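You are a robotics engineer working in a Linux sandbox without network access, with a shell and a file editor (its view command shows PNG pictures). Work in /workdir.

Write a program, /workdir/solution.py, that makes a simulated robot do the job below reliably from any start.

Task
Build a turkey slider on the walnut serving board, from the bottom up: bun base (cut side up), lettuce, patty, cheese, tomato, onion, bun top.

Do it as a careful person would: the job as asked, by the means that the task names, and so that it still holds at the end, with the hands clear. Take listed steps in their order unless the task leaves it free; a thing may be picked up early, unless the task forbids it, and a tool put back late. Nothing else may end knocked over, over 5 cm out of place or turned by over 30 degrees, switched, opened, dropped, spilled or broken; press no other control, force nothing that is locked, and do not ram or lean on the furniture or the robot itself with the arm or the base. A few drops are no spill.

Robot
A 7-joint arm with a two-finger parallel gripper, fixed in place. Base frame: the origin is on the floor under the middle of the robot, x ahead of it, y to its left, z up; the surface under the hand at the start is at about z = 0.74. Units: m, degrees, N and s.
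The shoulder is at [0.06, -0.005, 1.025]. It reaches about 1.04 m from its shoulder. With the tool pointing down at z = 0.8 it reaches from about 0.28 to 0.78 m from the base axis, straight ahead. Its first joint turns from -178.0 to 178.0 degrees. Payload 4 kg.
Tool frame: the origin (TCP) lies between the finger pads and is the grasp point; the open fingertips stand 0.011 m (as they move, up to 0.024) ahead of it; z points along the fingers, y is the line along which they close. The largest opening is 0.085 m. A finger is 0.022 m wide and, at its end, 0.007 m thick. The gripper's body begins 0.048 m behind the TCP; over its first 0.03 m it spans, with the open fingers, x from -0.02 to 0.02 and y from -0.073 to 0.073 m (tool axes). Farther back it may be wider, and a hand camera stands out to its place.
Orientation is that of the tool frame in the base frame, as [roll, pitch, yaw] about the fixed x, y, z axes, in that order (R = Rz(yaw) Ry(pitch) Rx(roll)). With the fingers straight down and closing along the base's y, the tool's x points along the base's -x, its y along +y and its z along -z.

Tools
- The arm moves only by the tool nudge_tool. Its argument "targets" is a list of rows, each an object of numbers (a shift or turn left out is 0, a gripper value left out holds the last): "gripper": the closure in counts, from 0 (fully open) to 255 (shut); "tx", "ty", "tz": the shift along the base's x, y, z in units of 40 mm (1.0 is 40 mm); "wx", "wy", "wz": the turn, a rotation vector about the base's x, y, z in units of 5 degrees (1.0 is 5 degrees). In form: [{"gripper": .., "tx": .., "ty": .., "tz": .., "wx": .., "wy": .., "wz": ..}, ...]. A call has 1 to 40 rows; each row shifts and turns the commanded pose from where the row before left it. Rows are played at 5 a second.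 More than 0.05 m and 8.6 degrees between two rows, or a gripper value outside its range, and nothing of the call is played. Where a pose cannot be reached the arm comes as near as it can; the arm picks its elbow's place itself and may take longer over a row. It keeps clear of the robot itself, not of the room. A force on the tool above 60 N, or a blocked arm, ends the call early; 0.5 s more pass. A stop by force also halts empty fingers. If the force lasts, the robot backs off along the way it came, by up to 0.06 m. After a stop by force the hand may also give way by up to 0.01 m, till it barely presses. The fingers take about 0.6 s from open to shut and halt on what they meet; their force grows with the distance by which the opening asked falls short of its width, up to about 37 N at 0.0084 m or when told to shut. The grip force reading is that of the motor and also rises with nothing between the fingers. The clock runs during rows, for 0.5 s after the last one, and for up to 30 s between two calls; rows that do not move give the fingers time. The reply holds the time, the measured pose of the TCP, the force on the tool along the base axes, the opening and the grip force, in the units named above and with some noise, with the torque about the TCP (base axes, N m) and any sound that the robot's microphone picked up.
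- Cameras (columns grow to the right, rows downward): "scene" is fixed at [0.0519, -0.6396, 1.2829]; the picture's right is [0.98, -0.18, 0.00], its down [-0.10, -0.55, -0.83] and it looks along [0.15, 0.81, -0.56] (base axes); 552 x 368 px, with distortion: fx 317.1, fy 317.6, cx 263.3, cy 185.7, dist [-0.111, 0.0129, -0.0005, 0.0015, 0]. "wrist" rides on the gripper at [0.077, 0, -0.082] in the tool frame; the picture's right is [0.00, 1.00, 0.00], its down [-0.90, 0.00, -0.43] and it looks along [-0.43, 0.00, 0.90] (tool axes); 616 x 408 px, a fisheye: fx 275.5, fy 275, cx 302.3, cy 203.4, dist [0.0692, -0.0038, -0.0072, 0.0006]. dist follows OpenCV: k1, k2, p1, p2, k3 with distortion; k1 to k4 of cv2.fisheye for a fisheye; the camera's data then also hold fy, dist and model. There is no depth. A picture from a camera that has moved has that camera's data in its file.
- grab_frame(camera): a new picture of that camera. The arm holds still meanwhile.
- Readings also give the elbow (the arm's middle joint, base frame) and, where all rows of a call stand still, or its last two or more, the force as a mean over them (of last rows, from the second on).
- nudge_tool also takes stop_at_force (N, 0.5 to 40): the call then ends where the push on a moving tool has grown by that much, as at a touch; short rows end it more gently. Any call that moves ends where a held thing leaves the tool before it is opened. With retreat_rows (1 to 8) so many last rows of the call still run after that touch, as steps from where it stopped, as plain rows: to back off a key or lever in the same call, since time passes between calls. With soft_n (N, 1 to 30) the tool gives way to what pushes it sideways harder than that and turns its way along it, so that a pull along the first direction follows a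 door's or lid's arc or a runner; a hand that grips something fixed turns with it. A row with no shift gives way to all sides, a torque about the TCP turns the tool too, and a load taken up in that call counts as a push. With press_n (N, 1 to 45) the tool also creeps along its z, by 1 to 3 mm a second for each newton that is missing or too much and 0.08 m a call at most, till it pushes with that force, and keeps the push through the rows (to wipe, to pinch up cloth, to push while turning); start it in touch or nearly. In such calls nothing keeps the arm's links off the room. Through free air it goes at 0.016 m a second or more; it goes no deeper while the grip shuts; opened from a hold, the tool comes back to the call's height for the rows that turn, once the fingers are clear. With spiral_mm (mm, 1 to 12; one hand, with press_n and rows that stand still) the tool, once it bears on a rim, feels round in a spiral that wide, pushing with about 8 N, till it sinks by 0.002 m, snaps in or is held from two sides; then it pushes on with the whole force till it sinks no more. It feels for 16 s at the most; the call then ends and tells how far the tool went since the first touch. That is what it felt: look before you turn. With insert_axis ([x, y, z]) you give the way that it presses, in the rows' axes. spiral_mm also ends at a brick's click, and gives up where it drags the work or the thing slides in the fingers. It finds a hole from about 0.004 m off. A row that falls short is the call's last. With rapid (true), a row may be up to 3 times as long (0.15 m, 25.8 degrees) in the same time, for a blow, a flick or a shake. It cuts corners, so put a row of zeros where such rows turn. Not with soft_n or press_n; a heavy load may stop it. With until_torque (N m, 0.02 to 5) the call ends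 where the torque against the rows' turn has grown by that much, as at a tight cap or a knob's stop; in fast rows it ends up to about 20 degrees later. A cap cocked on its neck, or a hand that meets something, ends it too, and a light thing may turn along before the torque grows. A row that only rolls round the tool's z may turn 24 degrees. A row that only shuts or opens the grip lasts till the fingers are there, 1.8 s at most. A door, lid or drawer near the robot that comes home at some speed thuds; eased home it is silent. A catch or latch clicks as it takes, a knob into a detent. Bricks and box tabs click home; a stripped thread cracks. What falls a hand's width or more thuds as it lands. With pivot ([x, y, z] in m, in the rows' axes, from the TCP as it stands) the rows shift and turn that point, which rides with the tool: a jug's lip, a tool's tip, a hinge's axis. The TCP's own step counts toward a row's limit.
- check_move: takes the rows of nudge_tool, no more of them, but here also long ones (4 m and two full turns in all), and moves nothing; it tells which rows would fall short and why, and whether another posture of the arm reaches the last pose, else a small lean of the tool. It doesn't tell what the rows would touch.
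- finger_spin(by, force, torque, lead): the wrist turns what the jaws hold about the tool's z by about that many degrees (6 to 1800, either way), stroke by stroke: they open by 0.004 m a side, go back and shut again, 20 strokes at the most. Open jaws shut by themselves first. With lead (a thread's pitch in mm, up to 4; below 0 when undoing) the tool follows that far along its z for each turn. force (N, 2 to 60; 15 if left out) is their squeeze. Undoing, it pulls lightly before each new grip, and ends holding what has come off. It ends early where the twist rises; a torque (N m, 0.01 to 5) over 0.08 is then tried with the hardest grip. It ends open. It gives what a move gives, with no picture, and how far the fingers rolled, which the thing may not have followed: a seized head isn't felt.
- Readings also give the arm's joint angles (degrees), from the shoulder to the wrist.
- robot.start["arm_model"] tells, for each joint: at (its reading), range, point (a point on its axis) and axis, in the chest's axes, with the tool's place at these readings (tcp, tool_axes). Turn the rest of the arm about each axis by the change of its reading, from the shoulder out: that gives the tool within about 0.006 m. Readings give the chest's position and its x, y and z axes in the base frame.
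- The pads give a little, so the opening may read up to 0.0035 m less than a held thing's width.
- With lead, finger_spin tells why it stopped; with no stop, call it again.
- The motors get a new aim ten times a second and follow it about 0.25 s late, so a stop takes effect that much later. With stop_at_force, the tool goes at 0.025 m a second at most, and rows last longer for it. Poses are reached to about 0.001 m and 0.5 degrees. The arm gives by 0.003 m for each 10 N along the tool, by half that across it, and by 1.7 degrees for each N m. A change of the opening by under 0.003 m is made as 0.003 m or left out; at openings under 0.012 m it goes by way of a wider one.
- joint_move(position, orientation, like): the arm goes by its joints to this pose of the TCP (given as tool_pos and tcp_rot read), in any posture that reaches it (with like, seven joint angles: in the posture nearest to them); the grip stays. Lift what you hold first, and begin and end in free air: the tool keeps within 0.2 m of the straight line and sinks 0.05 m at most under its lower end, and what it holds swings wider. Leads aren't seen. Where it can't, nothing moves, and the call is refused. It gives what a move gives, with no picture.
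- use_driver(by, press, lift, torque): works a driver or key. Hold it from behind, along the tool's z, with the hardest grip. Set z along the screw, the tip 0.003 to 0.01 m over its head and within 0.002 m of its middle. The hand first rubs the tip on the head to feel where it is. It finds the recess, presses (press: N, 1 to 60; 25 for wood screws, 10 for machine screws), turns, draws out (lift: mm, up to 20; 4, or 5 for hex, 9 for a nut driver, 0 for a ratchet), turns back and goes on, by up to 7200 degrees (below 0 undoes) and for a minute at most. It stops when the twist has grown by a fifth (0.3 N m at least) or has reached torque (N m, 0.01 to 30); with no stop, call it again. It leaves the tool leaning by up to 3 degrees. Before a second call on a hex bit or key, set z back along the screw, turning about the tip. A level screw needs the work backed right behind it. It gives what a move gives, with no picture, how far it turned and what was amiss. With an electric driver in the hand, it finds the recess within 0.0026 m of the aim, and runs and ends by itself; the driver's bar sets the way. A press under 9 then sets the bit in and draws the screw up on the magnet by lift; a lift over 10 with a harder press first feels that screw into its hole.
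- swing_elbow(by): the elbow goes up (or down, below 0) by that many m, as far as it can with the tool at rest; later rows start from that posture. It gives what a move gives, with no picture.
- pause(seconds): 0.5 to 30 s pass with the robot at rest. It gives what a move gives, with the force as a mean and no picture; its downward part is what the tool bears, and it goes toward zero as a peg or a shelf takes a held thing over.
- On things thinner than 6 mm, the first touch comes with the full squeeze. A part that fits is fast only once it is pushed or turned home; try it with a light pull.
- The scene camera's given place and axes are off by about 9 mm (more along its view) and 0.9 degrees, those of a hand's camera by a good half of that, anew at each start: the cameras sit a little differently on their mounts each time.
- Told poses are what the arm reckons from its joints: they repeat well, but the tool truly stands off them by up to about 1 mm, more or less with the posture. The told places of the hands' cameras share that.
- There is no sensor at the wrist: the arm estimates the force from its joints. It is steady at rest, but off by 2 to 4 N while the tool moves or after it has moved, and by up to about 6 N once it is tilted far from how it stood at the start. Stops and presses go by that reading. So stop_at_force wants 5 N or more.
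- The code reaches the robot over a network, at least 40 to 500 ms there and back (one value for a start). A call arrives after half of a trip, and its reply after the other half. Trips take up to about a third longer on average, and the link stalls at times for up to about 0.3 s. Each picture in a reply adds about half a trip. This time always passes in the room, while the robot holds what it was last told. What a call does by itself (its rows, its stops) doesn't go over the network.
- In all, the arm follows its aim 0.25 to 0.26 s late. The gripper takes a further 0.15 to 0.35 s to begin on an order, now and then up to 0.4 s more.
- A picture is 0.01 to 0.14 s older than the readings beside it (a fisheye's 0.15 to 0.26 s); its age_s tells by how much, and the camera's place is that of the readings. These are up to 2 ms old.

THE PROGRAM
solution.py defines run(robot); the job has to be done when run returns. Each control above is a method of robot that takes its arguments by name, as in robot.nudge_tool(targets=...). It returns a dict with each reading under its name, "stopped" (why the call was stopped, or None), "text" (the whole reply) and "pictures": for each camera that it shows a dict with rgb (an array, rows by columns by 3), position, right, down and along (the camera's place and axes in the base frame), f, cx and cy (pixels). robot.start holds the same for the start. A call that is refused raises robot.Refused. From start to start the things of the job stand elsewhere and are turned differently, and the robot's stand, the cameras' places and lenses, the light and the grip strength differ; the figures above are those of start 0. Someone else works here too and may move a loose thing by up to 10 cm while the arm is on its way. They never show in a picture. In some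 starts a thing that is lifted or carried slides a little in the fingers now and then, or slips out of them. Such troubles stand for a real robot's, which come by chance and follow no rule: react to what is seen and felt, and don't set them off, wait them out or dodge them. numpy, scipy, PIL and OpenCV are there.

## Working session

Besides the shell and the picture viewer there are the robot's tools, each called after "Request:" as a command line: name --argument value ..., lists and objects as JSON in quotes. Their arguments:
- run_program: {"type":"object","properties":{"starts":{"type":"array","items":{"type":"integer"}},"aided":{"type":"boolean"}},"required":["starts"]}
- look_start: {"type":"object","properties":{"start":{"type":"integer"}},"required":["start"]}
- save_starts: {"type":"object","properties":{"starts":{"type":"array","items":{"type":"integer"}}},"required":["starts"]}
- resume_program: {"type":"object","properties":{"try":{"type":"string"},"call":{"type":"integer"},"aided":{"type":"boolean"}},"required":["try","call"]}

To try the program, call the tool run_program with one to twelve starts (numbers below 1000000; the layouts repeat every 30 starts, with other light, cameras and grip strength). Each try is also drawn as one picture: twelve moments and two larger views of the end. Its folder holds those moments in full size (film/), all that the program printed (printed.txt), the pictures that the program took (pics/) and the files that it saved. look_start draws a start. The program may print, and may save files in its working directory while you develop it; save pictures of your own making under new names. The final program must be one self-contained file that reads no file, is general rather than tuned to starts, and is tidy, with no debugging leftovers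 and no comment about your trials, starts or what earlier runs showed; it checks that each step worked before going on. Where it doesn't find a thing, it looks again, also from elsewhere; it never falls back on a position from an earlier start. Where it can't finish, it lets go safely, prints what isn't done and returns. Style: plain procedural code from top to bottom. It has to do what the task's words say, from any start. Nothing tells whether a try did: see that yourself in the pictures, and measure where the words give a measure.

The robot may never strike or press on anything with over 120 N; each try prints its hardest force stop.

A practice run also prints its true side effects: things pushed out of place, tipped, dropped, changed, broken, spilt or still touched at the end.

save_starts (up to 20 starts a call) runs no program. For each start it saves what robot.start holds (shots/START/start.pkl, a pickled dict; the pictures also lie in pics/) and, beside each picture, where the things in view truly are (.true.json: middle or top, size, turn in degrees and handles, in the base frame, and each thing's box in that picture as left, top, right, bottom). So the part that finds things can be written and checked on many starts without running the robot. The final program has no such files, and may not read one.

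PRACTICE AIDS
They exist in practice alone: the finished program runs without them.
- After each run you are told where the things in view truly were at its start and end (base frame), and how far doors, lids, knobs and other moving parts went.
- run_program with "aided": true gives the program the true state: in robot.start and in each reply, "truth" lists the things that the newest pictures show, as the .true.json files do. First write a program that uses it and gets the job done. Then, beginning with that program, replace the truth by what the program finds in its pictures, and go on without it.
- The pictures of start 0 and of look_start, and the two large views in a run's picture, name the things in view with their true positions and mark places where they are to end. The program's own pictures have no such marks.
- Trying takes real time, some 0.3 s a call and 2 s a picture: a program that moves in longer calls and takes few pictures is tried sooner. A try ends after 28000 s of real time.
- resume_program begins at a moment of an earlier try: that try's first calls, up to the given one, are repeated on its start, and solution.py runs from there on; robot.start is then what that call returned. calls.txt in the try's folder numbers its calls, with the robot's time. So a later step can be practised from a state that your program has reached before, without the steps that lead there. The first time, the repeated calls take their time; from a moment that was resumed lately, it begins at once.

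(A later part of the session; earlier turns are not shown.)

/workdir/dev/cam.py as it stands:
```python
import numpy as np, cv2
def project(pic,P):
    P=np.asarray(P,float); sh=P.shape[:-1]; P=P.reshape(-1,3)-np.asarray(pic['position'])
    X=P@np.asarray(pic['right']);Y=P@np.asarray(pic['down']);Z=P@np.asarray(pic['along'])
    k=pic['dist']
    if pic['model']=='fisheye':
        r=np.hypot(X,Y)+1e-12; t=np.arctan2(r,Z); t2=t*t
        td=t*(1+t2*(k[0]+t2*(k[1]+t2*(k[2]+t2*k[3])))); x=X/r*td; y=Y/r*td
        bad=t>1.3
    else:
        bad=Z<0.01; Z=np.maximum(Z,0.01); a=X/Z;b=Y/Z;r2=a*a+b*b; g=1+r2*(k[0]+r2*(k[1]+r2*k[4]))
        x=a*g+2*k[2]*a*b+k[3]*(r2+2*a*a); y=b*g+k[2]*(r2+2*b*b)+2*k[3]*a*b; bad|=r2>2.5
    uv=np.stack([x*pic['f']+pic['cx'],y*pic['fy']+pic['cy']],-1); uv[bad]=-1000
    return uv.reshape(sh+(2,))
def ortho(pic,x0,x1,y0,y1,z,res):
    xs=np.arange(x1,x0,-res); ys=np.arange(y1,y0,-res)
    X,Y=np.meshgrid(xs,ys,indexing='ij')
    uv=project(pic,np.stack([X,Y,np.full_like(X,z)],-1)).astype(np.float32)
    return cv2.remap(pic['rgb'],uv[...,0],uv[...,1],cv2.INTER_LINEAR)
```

View /workdir/dev/s.png

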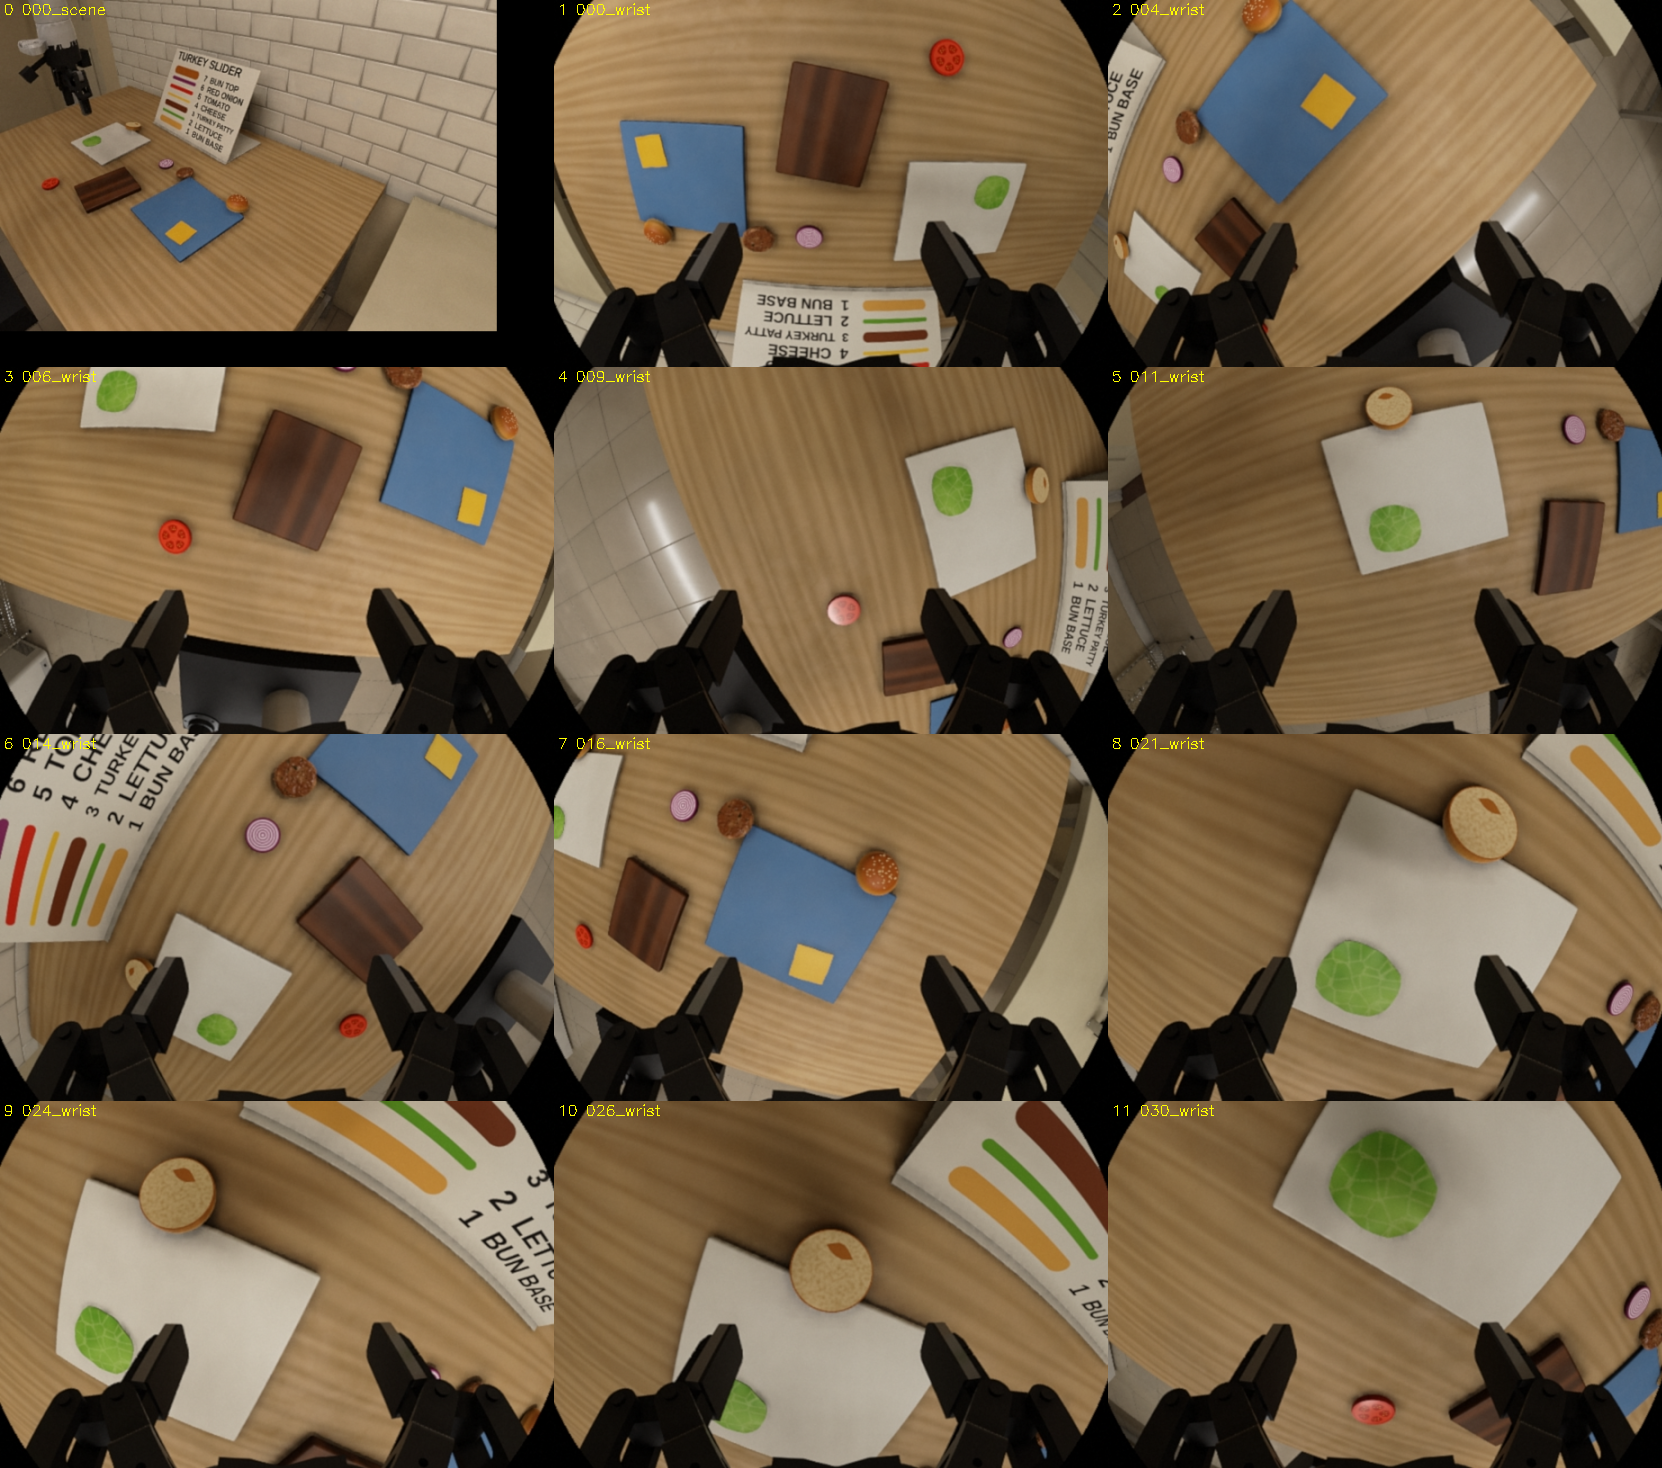

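```bash
cd /workdir; cat > dev/crops.py <<'E'
import pickle,numpy as np,cv2,glob,sys
sys.path.insert(0,'dev')
from cam import *
rows=[]
for f in sorted(glob.glob('runs/013_start*/data.pkl')):
    d=pickle.load(open(f,'rb')); row=[]
    for name in ('bun base','fried turkey patty','tomato slice','red onion slice','bun top','lettuce leaf','cheese slice'):
        V=[x for x in d['D'] if x['tag']==name]
        for x in (V[0],V[-1]):
            u,v=project(x['pic'],d['T'][name]['centre'])
            im=cv2.getRectSubPix(x['pic']['rgb'],(136,136),(float(u),float(v)))
            row.append(im)
    rows.append(np.hstack(row))
cv2.imwrite('dev/s.png',np.vstack(rows)[...,::-1])
E
python3 dev/crops.py
```

```text
(no output)
```

View /workdir/dev/s.png

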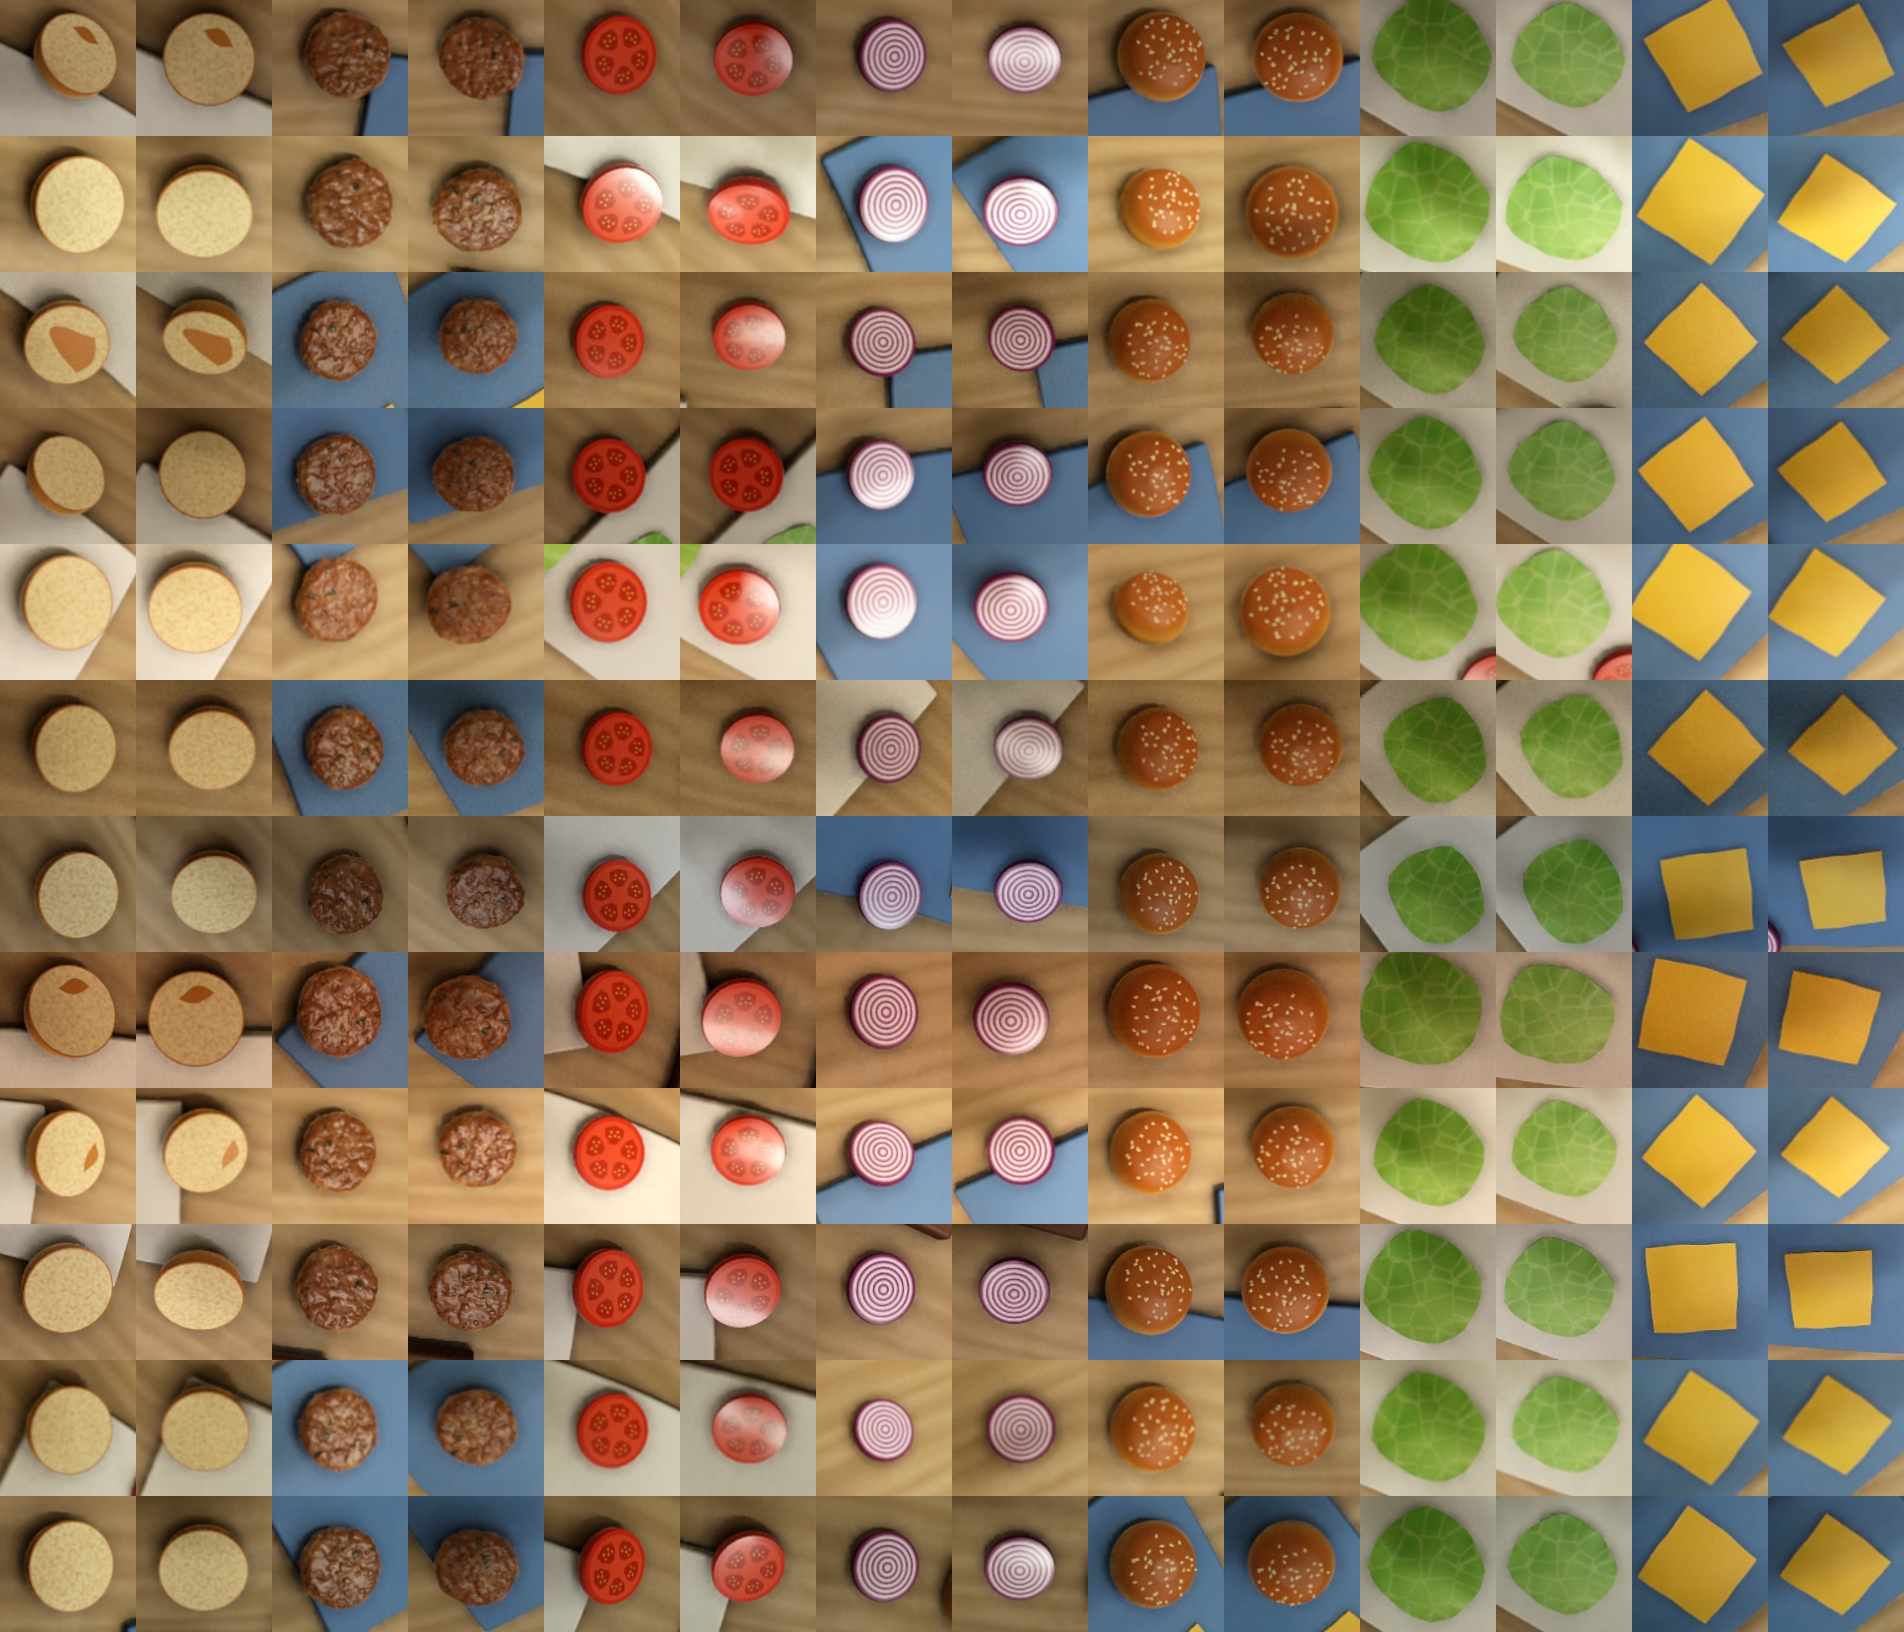

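```bash
cd /workdir; cat > dev/colstat.py <<'E'
import pickle,numpy as np,cv2,glob,sys
sys.path.insert(0,'dev')
from cam import *
rng=np.random.default_rng(0)
def samp(img,uv):
    uv=uv.reshape(-1,2); ok=(uv[:,0]>2)&(uv[:,0]<613)&(uv[:,1]>2)&(uv[:,1]<405)&(np.hypot(uv[:,0]-302,uv[:,1]-203)<290)&~((uv[:,1]>240)&(np.abs(uv[:,0]-308)>85))&(uv[:,1]<390)
    uv=uv[ok].astype(np.float32)
    if len(uv)==0: return np.zeros((0,3))
    return cv2.remap(img,uv[None,:,0],uv[None,:,1],cv2.INTER_LINEAR)[0]
out={}
for f in sorted(glob.glob('runs/013_start*/data.pkl')):
    d=pickle.load(open(f,'rb')); T=d['T']; st={}
    for x in d['D']:
        p=x['pic']; img=cv2.GaussianBlur(p['rgb'].astype(np.float32),(0,0),1)
        P=np.c_[rng.uniform(0.3,0.8,3000),rng.uniform(-0.4,0.6,3000),np.full(3000,0.74)]
        keep=np.ones(3000,bool)
        for n,t in T.items():
            if 'card' in n: continue
            keep&=np.hypot(*(P[:,:2]-t['centre'][:2]).T)>(0.16 if 'prep' in n else 0.11 if 'board' in n else 0.05)
        keep&=P[:,0]<0.76
        st.setdefault('table',[]).append(samp(img,project(p,P[keep])))
        for n,t in T.items():
            if 'card' in n: continue
            r=(0.05 if 'board' in n else 0.016)*np.sqrt(rng.uniform(0,1,100)); a=rng.uniform(0,6.28,100)
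            z=t['foot_top_z'][1] if 'board' in n else t['centre'][2]+0.005*('lies_open' not in t)
            P=np.c_[t['centre'][0]+r*np.cos(a),t['centre'][1]+r*np.sin(a),np.full(100,z)]
            st.setdefault(n,[]).append(samp(img,project(p,P)))
    out[f[9:17]]=st
pickle.dump(out,open('dev/col.pkl','wb'))
def ft(c): l=np.log(c+8); return np.c_[l[:,0]-l[:,1],l[:,1]-l[:,2],l.mean(1)]
np.set_printoptions(precision=2,suppress=True,linewidth=200)
for n in ['table','prep boardTrue','prep boardFalse','walnut serving board','bun base','bun top','fried turkey patty','tomato slice','red onion slice','lettuce leaf','cheese slice']:
    M=np.array([np.median(ft(np.vstack(s[n])),0)-(0 if n=='table' else np.median(ft(np.vstack(s['table'])),0)) for s in out.values()])
    print(n); print(M.T)
print('table per-view level'); 
for k,s in list(out.items())[:3]: print(k,np.array([np.median(ft(t),0) for t in s['table'] if len(t)>20]).T)
E
python3 dev/colstat.py
```

```text
table
[[0.22 0.18 0.24 0.24 0.23 0.24 0.17 0.32 0.24 0.22 0.21 0.18]
 [0.39 0.38 0.46 0.44 0.4  0.46 0.29 0.47 0.42 0.35 0.42 0.4 ]
 [4.76 5.05 4.68 4.67 4.98 4.75 4.85 4.73 4.98 4.91 4.89 4.74]]
prep boardTrue
[[-0.17 -0.16 -0.18 -0.18 -0.16 -0.16 -0.16 -0.17 -0.17 -0.17 -0.17 -0.16]
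 [-0.29 -0.28 -0.31 -0.32 -0.29 -0.29 -0.25 -0.3  -0.3  -0.27 -0.3  -0.28]
 [ 0.4   0.3   0.43  0.51  0.3   0.31  0.28  0.38  0.39  0.34  0.33  0.36]]
prep boardFalse
[[-0.49 -0.44 -0.47 -0.5  -0.43 -0.49 -0.49 -0.48 -0.43 -0.48 -0.45 -0.5 ]
 [-0.61 -0.56 -0.62 -0.65 -0.57 -0.63 -0.58 -0.63 -0.57 -0.58 -0.59 -0.62]
 [-0.06 -0.04  0.11  0.04 -0.02 -0.07 -0.12  0.02  0.12 -0.1  -0.02 -0.06]]
walnut serving board
[[ 0.14  0.15  0.16  0.23  0.22  0.16  0.21  0.18  0.1   0.19  0.13  0.14]
 [-0.12 -0.07 -0.09 -0.02  0.03 -0.1   0.   -0.09 -0.12 -0.03 -0.1  -0.11]
 [-0.66 -0.67 -0.63 -0.86 -0.75 -0.8  -0.91 -0.77 -0.51 -0.8  -0.65 -0.74]]
bun base
[[-0.04 -0.09  0.08 -0.06 -0.1  -0.07 -0.08 -0.05 -0.11 -0.09 -0.09 -0.07]
 [-0.01 -0.05  0.1  -0.03 -0.07 -0.05 -0.02 -0.02 -0.08 -0.03 -0.03 -0.05]
 [ 0.13  0.21  0.1   0.27  0.28  0.29  0.23  0.16  0.35  0.26  0.19  0.36]]
bun top
[[ 0.31  0.36  0.31  0.32  0.29  0.34  0.35  0.33  0.31  0.34  0.31  0.33]
 [ 0.33  0.36  0.26  0.2   0.28  0.27  0.38  0.29  0.3   0.36  0.29  0.25]
 [-0.3  -0.45 -0.25 -0.19 -0.27 -0.4  -0.5  -0.33 -0.31 -0.35 -0.31 -0.31]]
fried turkey patty
[[ 0.31  0.29  0.21  0.21  0.21  0.22  0.25  0.22  0.28  0.29  0.22  0.23]
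 [ 0.2   0.23  0.04 -0.    0.04  0.01  0.08  0.01  0.21  0.2   0.07  0.04]
 [-0.64 -0.69 -0.26 -0.32 -0.33 -0.39 -0.58 -0.37 -0.5  -0.62 -0.38 -0.46]]
tomato slice
[[ 0.92  0.8   1.01  1.09  0.7   1.    0.92  0.97  0.92  0.92  0.84  0.97]
 [ 0.16  0.09  0.29  0.29  0.04  0.27  0.22  0.19  0.32  0.23  0.26  0.21]
 [-0.5  -0.51 -0.65 -0.88 -0.39 -0.67 -0.59 -0.6  -0.6  -0.61 -0.53 -0.6 ]]
red onion slice
[[ 0.02  0.    0.01 -0.   -0.02  0.03  0.01  0.03 -0.    0.   -0.    0.04]
 [-0.46 -0.43 -0.46 -0.47 -0.42 -0.45 -0.42 -0.48 -0.42 -0.43 -0.43 -0.45]
 [ 0.26  0.23  0.32  0.42  0.32  0.16  0.27  0.28  0.26  0.29  0.31  0.26]]
lettuce leaf
[[-0.43 -0.4  -0.44 -0.43 -0.39 -0.46 -0.48 -0.42 -0.41 -0.43 -0.41 -0.46]
 [ 0.51  0.55  0.57  0.37  0.51  0.64  0.68  0.48  0.52  0.54  0.43  0.59]
 [-0.1  -0.21 -0.15  0.03 -0.13 -0.29 -0.38 -0.1  -0.09 -0.16 -0.07 -0.24]]
cheese slice
[[-0.   -0.03 -0.03  0.01 -0.06  0.02 -0.   -0.02 -0.1  -0.   -0.04  0.04]
 [ 0.63  0.49  0.59  0.62  0.46  0.63  0.67  0.62  0.5   0.64  0.57  0.63]
 [ 0.06  0.04  0.24  0.22  0.15  0.04  0.04  0.14  0.13  0.02  0.08  0.09]]
table per-view level
start120 [[0.22 0.22 0.22 0.22 0.22 0.22 0.24 0.22 0.24 0.22 0.22 0.23 0.23 0.23 0.23 0.22 0.22 0.22 0.22 0.21 0.22 0.22 0.21 0.21 0.22 0.22 0.22]
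 [0.38 0.4  0.4  0.4  0.4  0.39 0.44 0.41 0.43 0.39 0.39 0.41 0.4  0.41 0.4  0.4  0.37 0.37 0.39 0.36 0.37 0.39 0.35 0.35 0.37 0.36 0.38]
 [4.85 4.83 4.72 4.64 4.7  4.8  4.63 4.76 4.61 4.72 4.8  4.64 4.71 4.58 4.82 4.78 4.76 4.81 4.77 4.74 4.83 4.76 4.89 4.86 4.78 4.82 4.81]]
start121 [[0.16 0.18 0.18 0.2  0.16 0.17 0.18 0.17 0.2  0.19 0.19 0.19 0.19 0.19 0.18 0.17 0.18 0.17 0.19 0.17 0.15 0.16 0.15 0.15 0.16 0.16]
 [0.38 0.39 0.4  0.41 0.37 0.38 0.39 0.38 0.4  0.39 0.39 0.39 0.39 0.39 0.38 0.37 0.37 0.37 0.4  0.38 0.37 0.38 0.37 0.36 0.38 0.37]
 [5.11 5.03 5.08 4.89 5.11 5.06 5.01 5.08 4.86 4.98 5.04 4.99 5.06 5.07 5.03 5.12 5.   5.1  4.94 5.05 5.09 5.2  5.19 5.21 5.17 5.11]]
start125 [[0.24 0.24 0.25 0.25 0.24 0.24 0.25 0.24 0.24 0.24 0.24 0.24 0.23 0.24 0.23 0.23 0.25 0.22 0.25 0.23 0.24 0.23 0.2  0.22 0.24 0.24 0.23]
 [0.47 0.48 0.48 0.48 0.44 0.46 0.49 0.46 0.47 0.48 0.47 0.44 0.44 0.45 0.42 0.42 0.48 0.42 0.49 0.44 0.46 0.44 0.38 0.4  0.44 0.45 0.43]
 [4.71 4.65 4.59 4.63 4.7  4.74 4.6  4.64 4.64 4.59 4.61 4.69 4.8  4.73 4.91 4.82 4.68 4.87 4.61 4.81 4.77 4.77 5.07 4.92 4.71 4.66 4.81]]
```

```bash
cd /workdir; cat > dev/scat.py <<'E'
import pickle,numpy as np,cv2
out=pickle.load(open('dev/col.pkl','rb'))
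def ft(c): l=np.log(c+8); return np.c_[l[:,0]-l[:,1],l[:,1]-l[:,2],l.mean(1)]
col={'table':(120,120,120),'prep boardTrue':(255,255,255),'prep boardFalse':(255,120,0),'walnut serving board':(200,200,0),'bun base':(160,255,255),'bun top':(0,128,255),'fried turkey patty':(30,60,140),'tomato slice':(0,0,255),'red onion slice':(255,0,255),'lettuce leaf':(0,255,0),'cheese slice':(0,220,220)}
A=np.zeros((900,950,3),np.uint8);B=A.copy()
pts=[]
for s in out.values():
    t0=np.median(ft(np.vstack(s['table'])),0)
    for i,tb in enumerate(s['table']):
        if len(tb)<30: continue
        t=np.median(ft(tb),0); t[:2]=t0[:2]
        for n in col:
            f=ft(s[n][i])-t
            for q in f[:(60 if n=='table' else 25)]: pts.append((q,col[n]))
import random; random.shuffle(pts)
for q,c in pts:
    x=int((q[0]+0.7)*480); y=int(450-q[1]*480); z=int(300-q[2]*400)
    if 0<=x<950:
        if 0<=y<900: A[y,x]=c
        if 0<=z<900: B[z,x]=c
for v in np.arange(-0.6,1.3,0.2):
    x=int((v+0.7)*480); cv2.putText(A,'%.1f'%v,(x-10,895),0,0.4,(255,255,255)); cv2.putText(B,'%.1f'%v,(x-10,895),0,0.4,(255,255,255))
for v in np.arange(-1.4,1,0.2):
    cv2.putText(A,'%.1f'%v,(0,int(450-v*480)),0,0.4,(255,255,255)); cv2.putText(B,'%.1f'%v,(0,int(300-v*400)),0,0.4,(255,255,255))
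cv2.imwrite('dev/s.png',np.hstack([A,B]))
E
python3 dev/scat.py
```

```text
(no output)
```

View /workdir/dev/s.png

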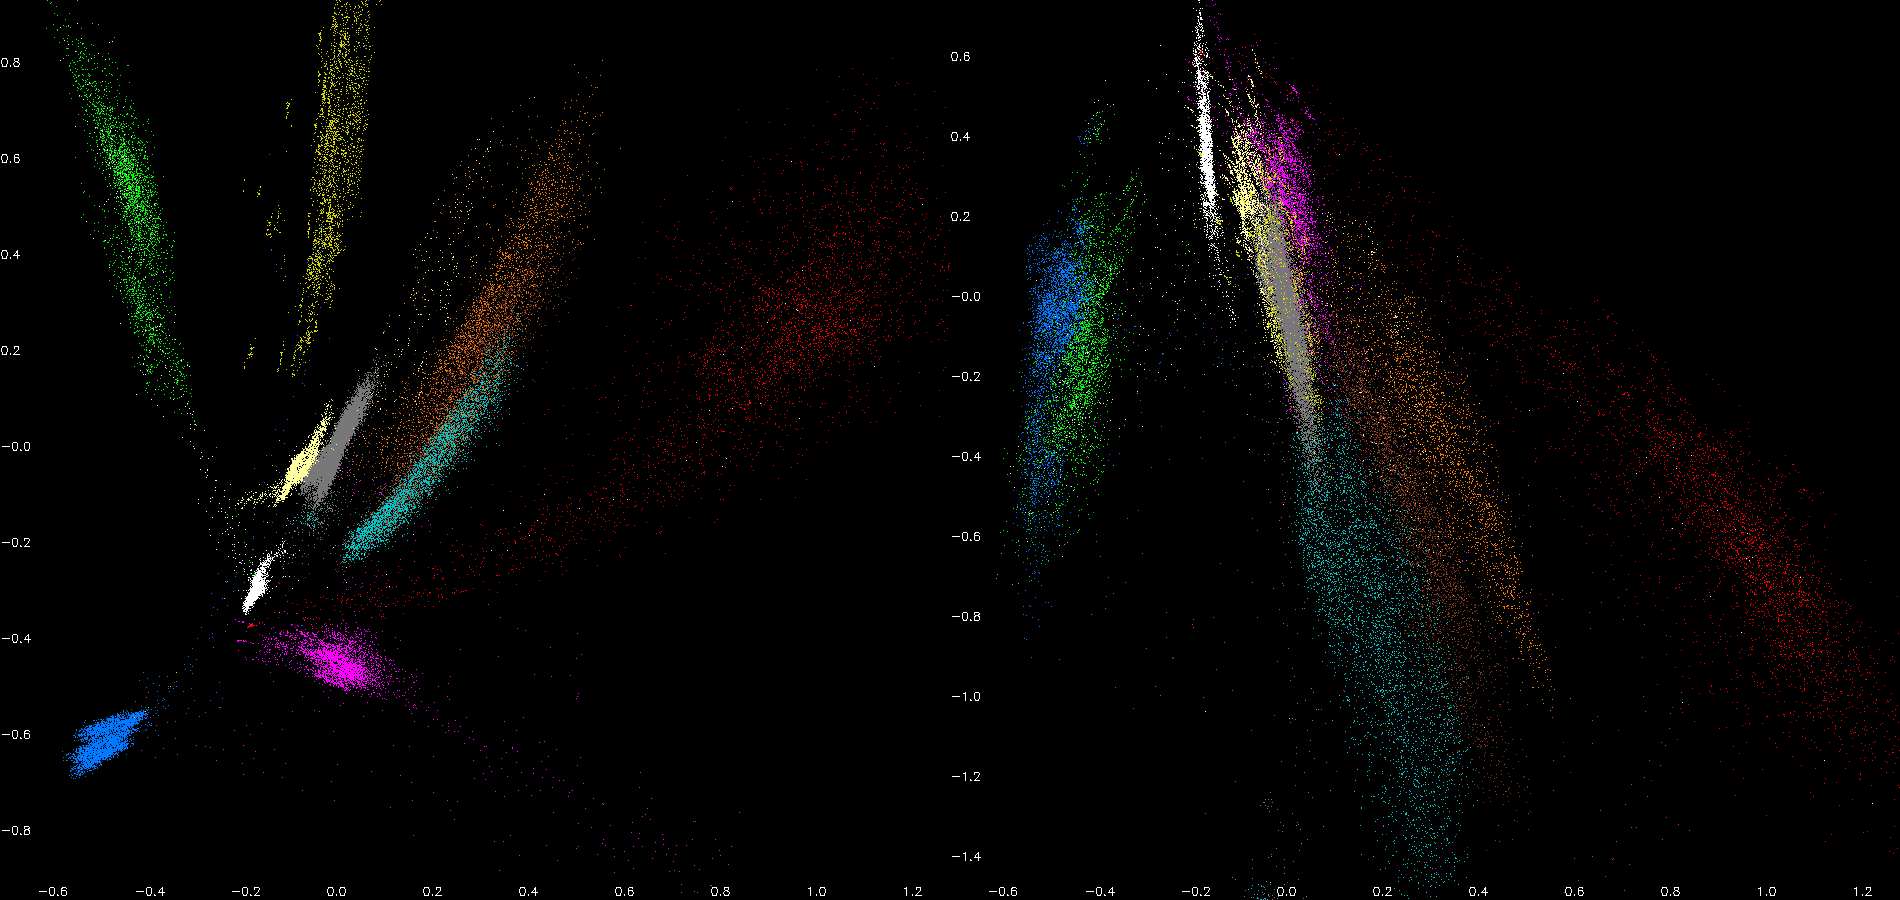

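```bash
cd /workdir; cat > dev/hs.py <<'E'
import pickle,numpy as np,cv2
out=pickle.load(open('dev/col.pkl','rb'))
np.set_printoptions(precision=2,suppress=True,linewidth=200)
res={}
for k,s in out.items():
    tb=np.vstack(s['table']); r=np.median(tb/tb[:,1:2],0); gain=np.array([1.24,1,0.65])/r
    for i,t in enumerate(s['table']):
        if len(t)<30: continue
        lev=np.median(t[:,0]*gain[0])
        for n in s:
            if len(s[n][i])==0: continue
            h=cv2.cvtColor((s[n][i]*gain/lev).astype(np.float32)[None],cv2.COLOR_RGB2HSV)[0]; h[:,0]=(h[:,0]+90)%360-90
            res.setdefault(n,{}).setdefault(k,[]).append(h)
for n,d in res.items():
    a=np.vstack([np.vstack(v) for v in d.values()])
    print(n); print('  ',*[np.percentile(a[:,j],[2,10,50,90,98]) for j in range(3)]); print('   hue/start',np.array([np.median(np.vstack(v)[:,0]) for v in d.values()]).round(1))
import glob
ims=[]
for f,ii in (('120',(5,8,18,26)),('136',(4,8,18,26)),('138',(3,8,18,26))):
    d=pickle.load(open(f'runs/013_start{f}/data.pkl','rb')); tb=np.vstack(out['start'+f]['table']); gain=np.array([1.24,1,0.65])/np.median(tb/tb[:,1:2],0)
    row=[]
    for i in ii[:3]:
        im=cv2.GaussianBlur(d['D'][i]['pic']['rgb'].astype(np.float32),(0,0),0.8)*gain
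        h=cv2.cvtColor(im.astype(np.float32),cv2.COLOR_RGB2HSV)[...,0]; h=(h+90)%360-90
        row.append(cv2.applyColorMap(np.clip((h-5)*5.5,0,255).astype(np.uint8),cv2.COLORMAP_TURBO))
    ims.append(np.hstack(row))
cv2.imwrite('dev/s.png',np.vstack(ims))
E
python3 dev/hs.py
```

```text
table
   [33.82 34.62 35.5  36.94 38.78] [0.39 0.42 0.48 0.54 0.58] [0.69 0.85 1.   1.13 1.23]
   hue/start [35.4 35.6 35.4 35.3 35.5 35.5 35.7 35.3 35.6 35.7 35.7 35.2]
fried turkey patty
   [21.02 22.05 23.98 26.18 27.45] [0.4  0.49 0.66 0.79 0.83] [0.42 0.52 0.73 0.91 1.  ]
   hue/start [23.3 24.7 23.8 23.  24.8 22.9 23.6 23.1 25.  24.6 24.8 23.6]
cheese slice
   [41.32 42.29 44.72 46.88 52.21] [0.52 0.61 0.72 0.8  0.83] [1.02 1.11 1.29 1.53 1.66]
   hue/start [44.2 45.3 46.  44.3 46.7 43.1 43.8 45.5 50.  44.6 46.  42.3]
red onion slice
   [-32.35 -25.06 -11.4    2.08  33.6 ] [0.07 0.14 0.2  0.27 0.54] [0.41 0.83 1.13 1.31 1.47]
   hue/start [-16.   -6.6 -21.1 -26.6  -6.4 -15.   -4.5 -23.5  -7.7  -7.9  -9.8 -12.8]
bun top
   [21.85 22.76 24.87 27.77 31.01] [0.52 0.59 0.74 0.85 0.88] [0.69 0.77 0.97 1.15 1.26]
   hue/start [24.8 25.  24.9 23.7 26.2 23.9 25.1 24.  25.5 25.2 25.4 24.1]
prep boardFalse
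   [ 42.25 205.53 209.25 212.02 212.81] [0.28 0.34 0.41 0.47 0.67] [0.52 0.62 0.9  1.08 1.2 ]
   hue/start [209.7 207.2 211.6 211.8 207.7 211.  205.8 211.5 208.9 206.8 209.4 209.1]
lettuce leaf
   [74.8  76.76 80.38 83.75 85.58] [0.43 0.5  0.64 0.71 0.76] [0.71 0.81 0.98 1.19 1.38]
   hue/start [81.  77.5 81.9 83.  76.8 81.4 82.2 80.  78.9 79.9 79.9 82. ]
tomato slice
   [ 7.29  8.71 10.67 13.42 18.05] [0.23 0.6  0.87 0.94 0.97] [0.74 0.89 1.13 1.35 1.49]
   hue/start [ 9.9 11.3 10.7  9.4 12.  10.3 10.5 10.  12.  10.8 11.6 10. ]
walnut serving board
   [20.86 21.64 23.1  24.55 25.68] [0.38 0.42 0.55 0.72 0.77] [0.24 0.33 0.49 0.66 0.75]
   hue/start [22.5 24.2 22.8 21.9 23.7 22.5 23.3 22.1 24.2 23.3 23.8 22.6]
prep boardTrue
   [37.56 40.99 44.44 51.73 82.42] [0.08 0.1  0.14 0.28 0.68] [0.81 0.99 1.18 1.41 1.57]
   hue/start [46.2 41.5 46.3 46.  42.  42.5 45.5 43.8 45.3 46.  44.9 42.7]
bun base
   [29.29 38.42 41.08 43.75 48.98] [0.31 0.35 0.4  0.5  0.75] [0.89 1.02 1.22 1.39 1.55]
   hue/start [39.3 42.1 32.9 39.9 42.8 40.8 42.3 39.4 44.9 42.8 42.5 40.2]
```

View /workdir/dev/s.png

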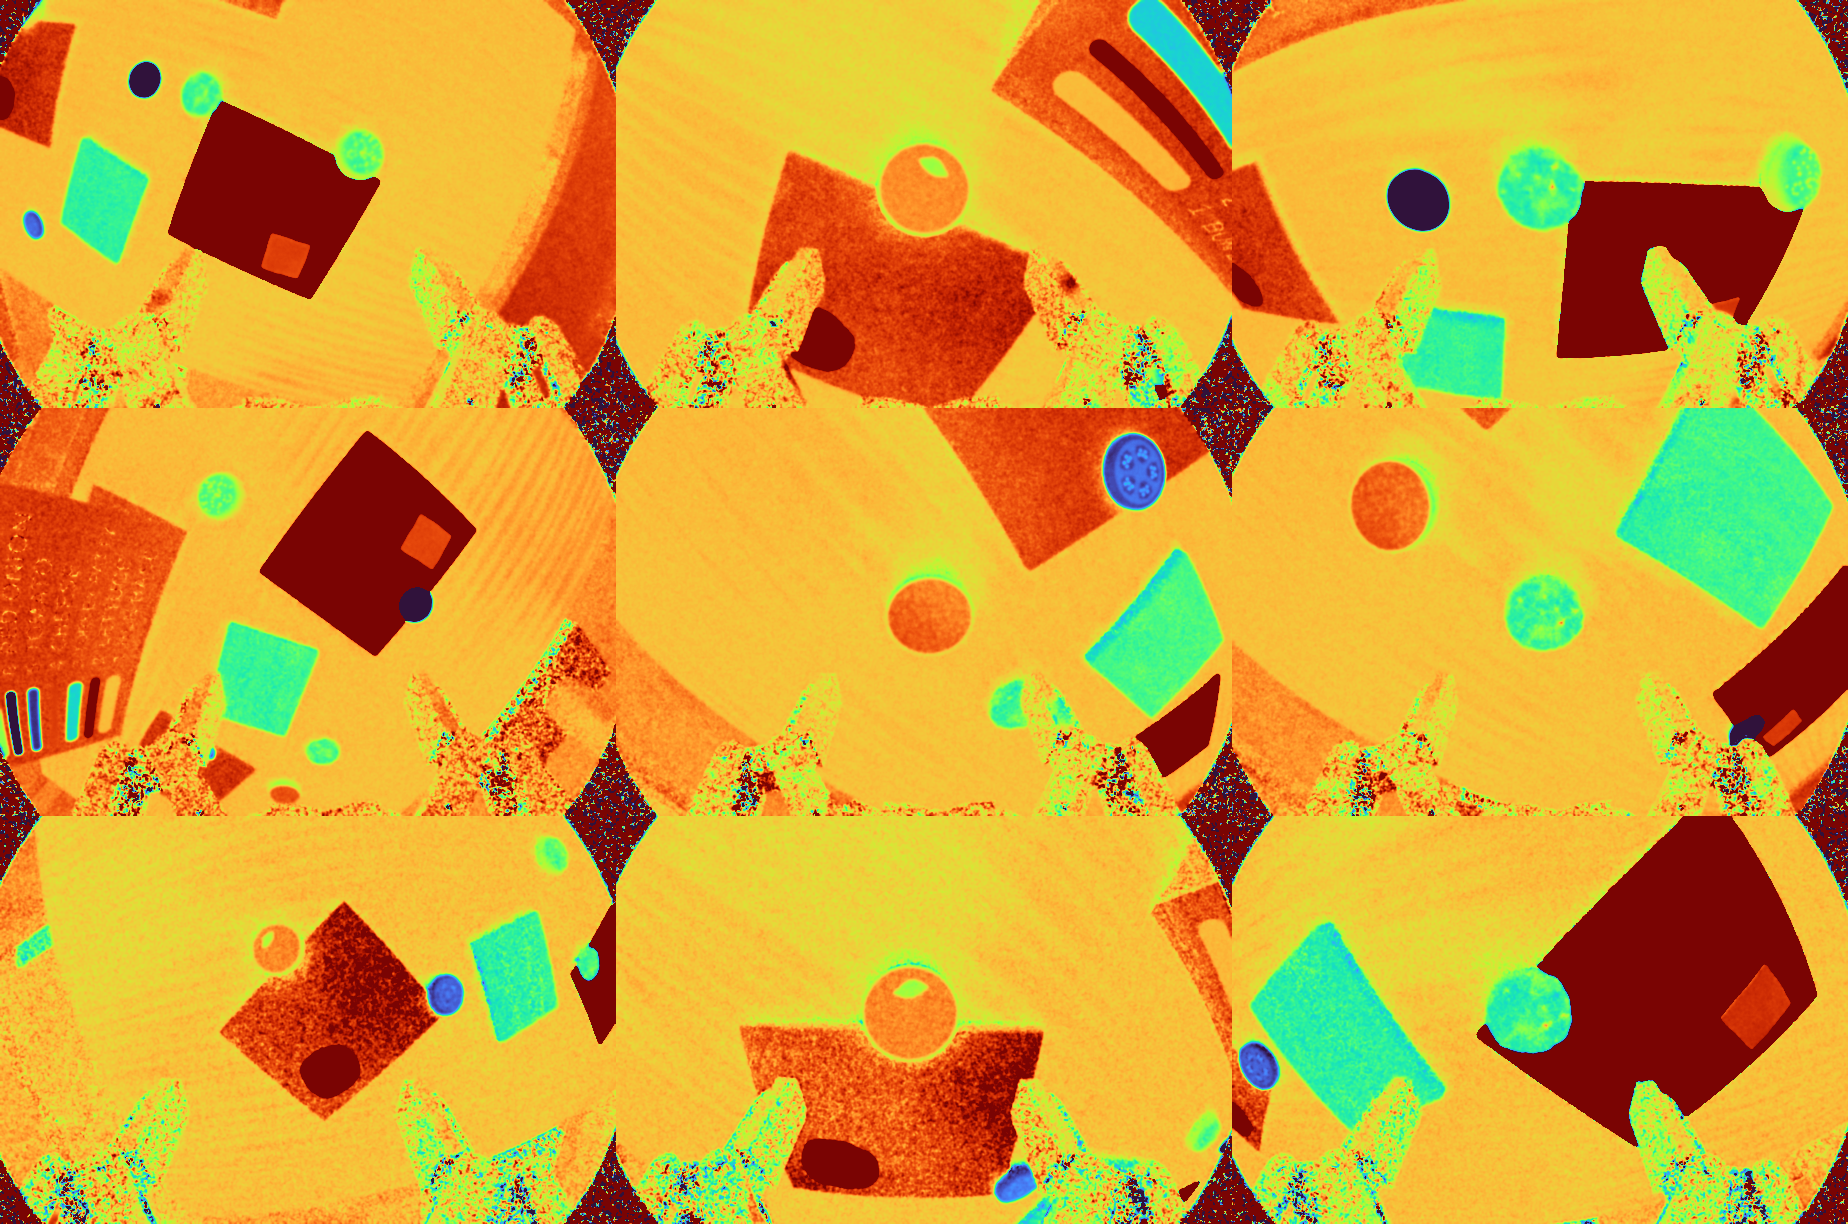

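```bash
cd /workdir; cat > dev/mos.py <<'E'
import pickle,numpy as np,cv2,glob,sys
sys.path.insert(0,'dev')
from cam import *
ims=[]
for f in sorted(glob.glob('runs/013_start*/data.pkl')):
    d=pickle.load(open(f,'rb')); acc=0;ws=0
    xs=np.arange(1.05,0.15,-0.0025); ys=np.arange(0.75,-0.55,-0.0025); X,Y=np.meshgrid(xs,ys,indexing='ij'); P=np.stack([X,Y,0*X+0.75],-1)
    for x in d['D'][:6]:
        p=x['pic']; uv=project(p,P).astype(np.float32); u,v=uv[...,0],uv[...,1]
        ok=(u>2)&(u<613)&(v>2)&(v<390)&(np.hypot(u-302,v-203)<295)&~((v>235)&(np.abs(u-308)>85))
        w=ok/np.linalg.norm(P-p['position'],axis=-1)**6+1e-9
        acc=acc+w[...,None]*cv2.remap(p['rgb'],u,v,cv2.INTER_LINEAR); ws=ws+w
    im=(acc/ws[...,None]).astype(np.uint8); cv2.putText(im,f[14:17],(5,350),0,0.6,(255,255,255)); ims.append(im)
cv2.imwrite('dev/s.png',np.vstack([np.hstack(ims[i:i+3]) for i in range(0,12,3)])[...,::-1])
E
python3 dev/mos.py; python3 - <<'E'
import json,glob,numpy as np,pickle
print(pickle.load(open('/workdir/shots/0/start.pkl','rb'))['arm_model'])
E
```

```text
{'at': [-3.11, 13.33, 24.09, 89.2, -5.55, 78.6, -152.33], 'range': [[-175.0, 175.0], [-126.0, 126.0], [-175.0, 175.0], [2.0, 145.0], [-175.0, 175.0], [-117.0, 117.0], [-175.0, 175.0]], 'point': [[0.06, 0.0, -0.1284], [0.0597, -0.0054, 0.0], [0.1078, -0.0144, 0.2047], [0.1591, -0.0113, 0.4088], [0.3428, -0.1007, 0.3672], [0.4349, -0.1488, 0.3464], [0.4351, -0.1486, 0.1789]], 'axis': [[0.0, 0.0, 1.0], [0.0543, 0.9985, 0.0], [-0.2302, 0.0125, -0.9731], [0.4461, 0.89, -0.0941], [-0.868, 0.4559, 0.1968], [0.4651, 0.8853, 0.0008], [-0.0011, -0.0003, 1.0]], 'slides': [False, False, False, False, False, False, False], 'tcp': [0.4353, -0.1486, 0.0369], 'tool_axes': [[-1.0, 0.0008, -0.0011], [0.0008, 1.0, 0.0003], [0.0011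, 0.0003, -1.0]]}
```

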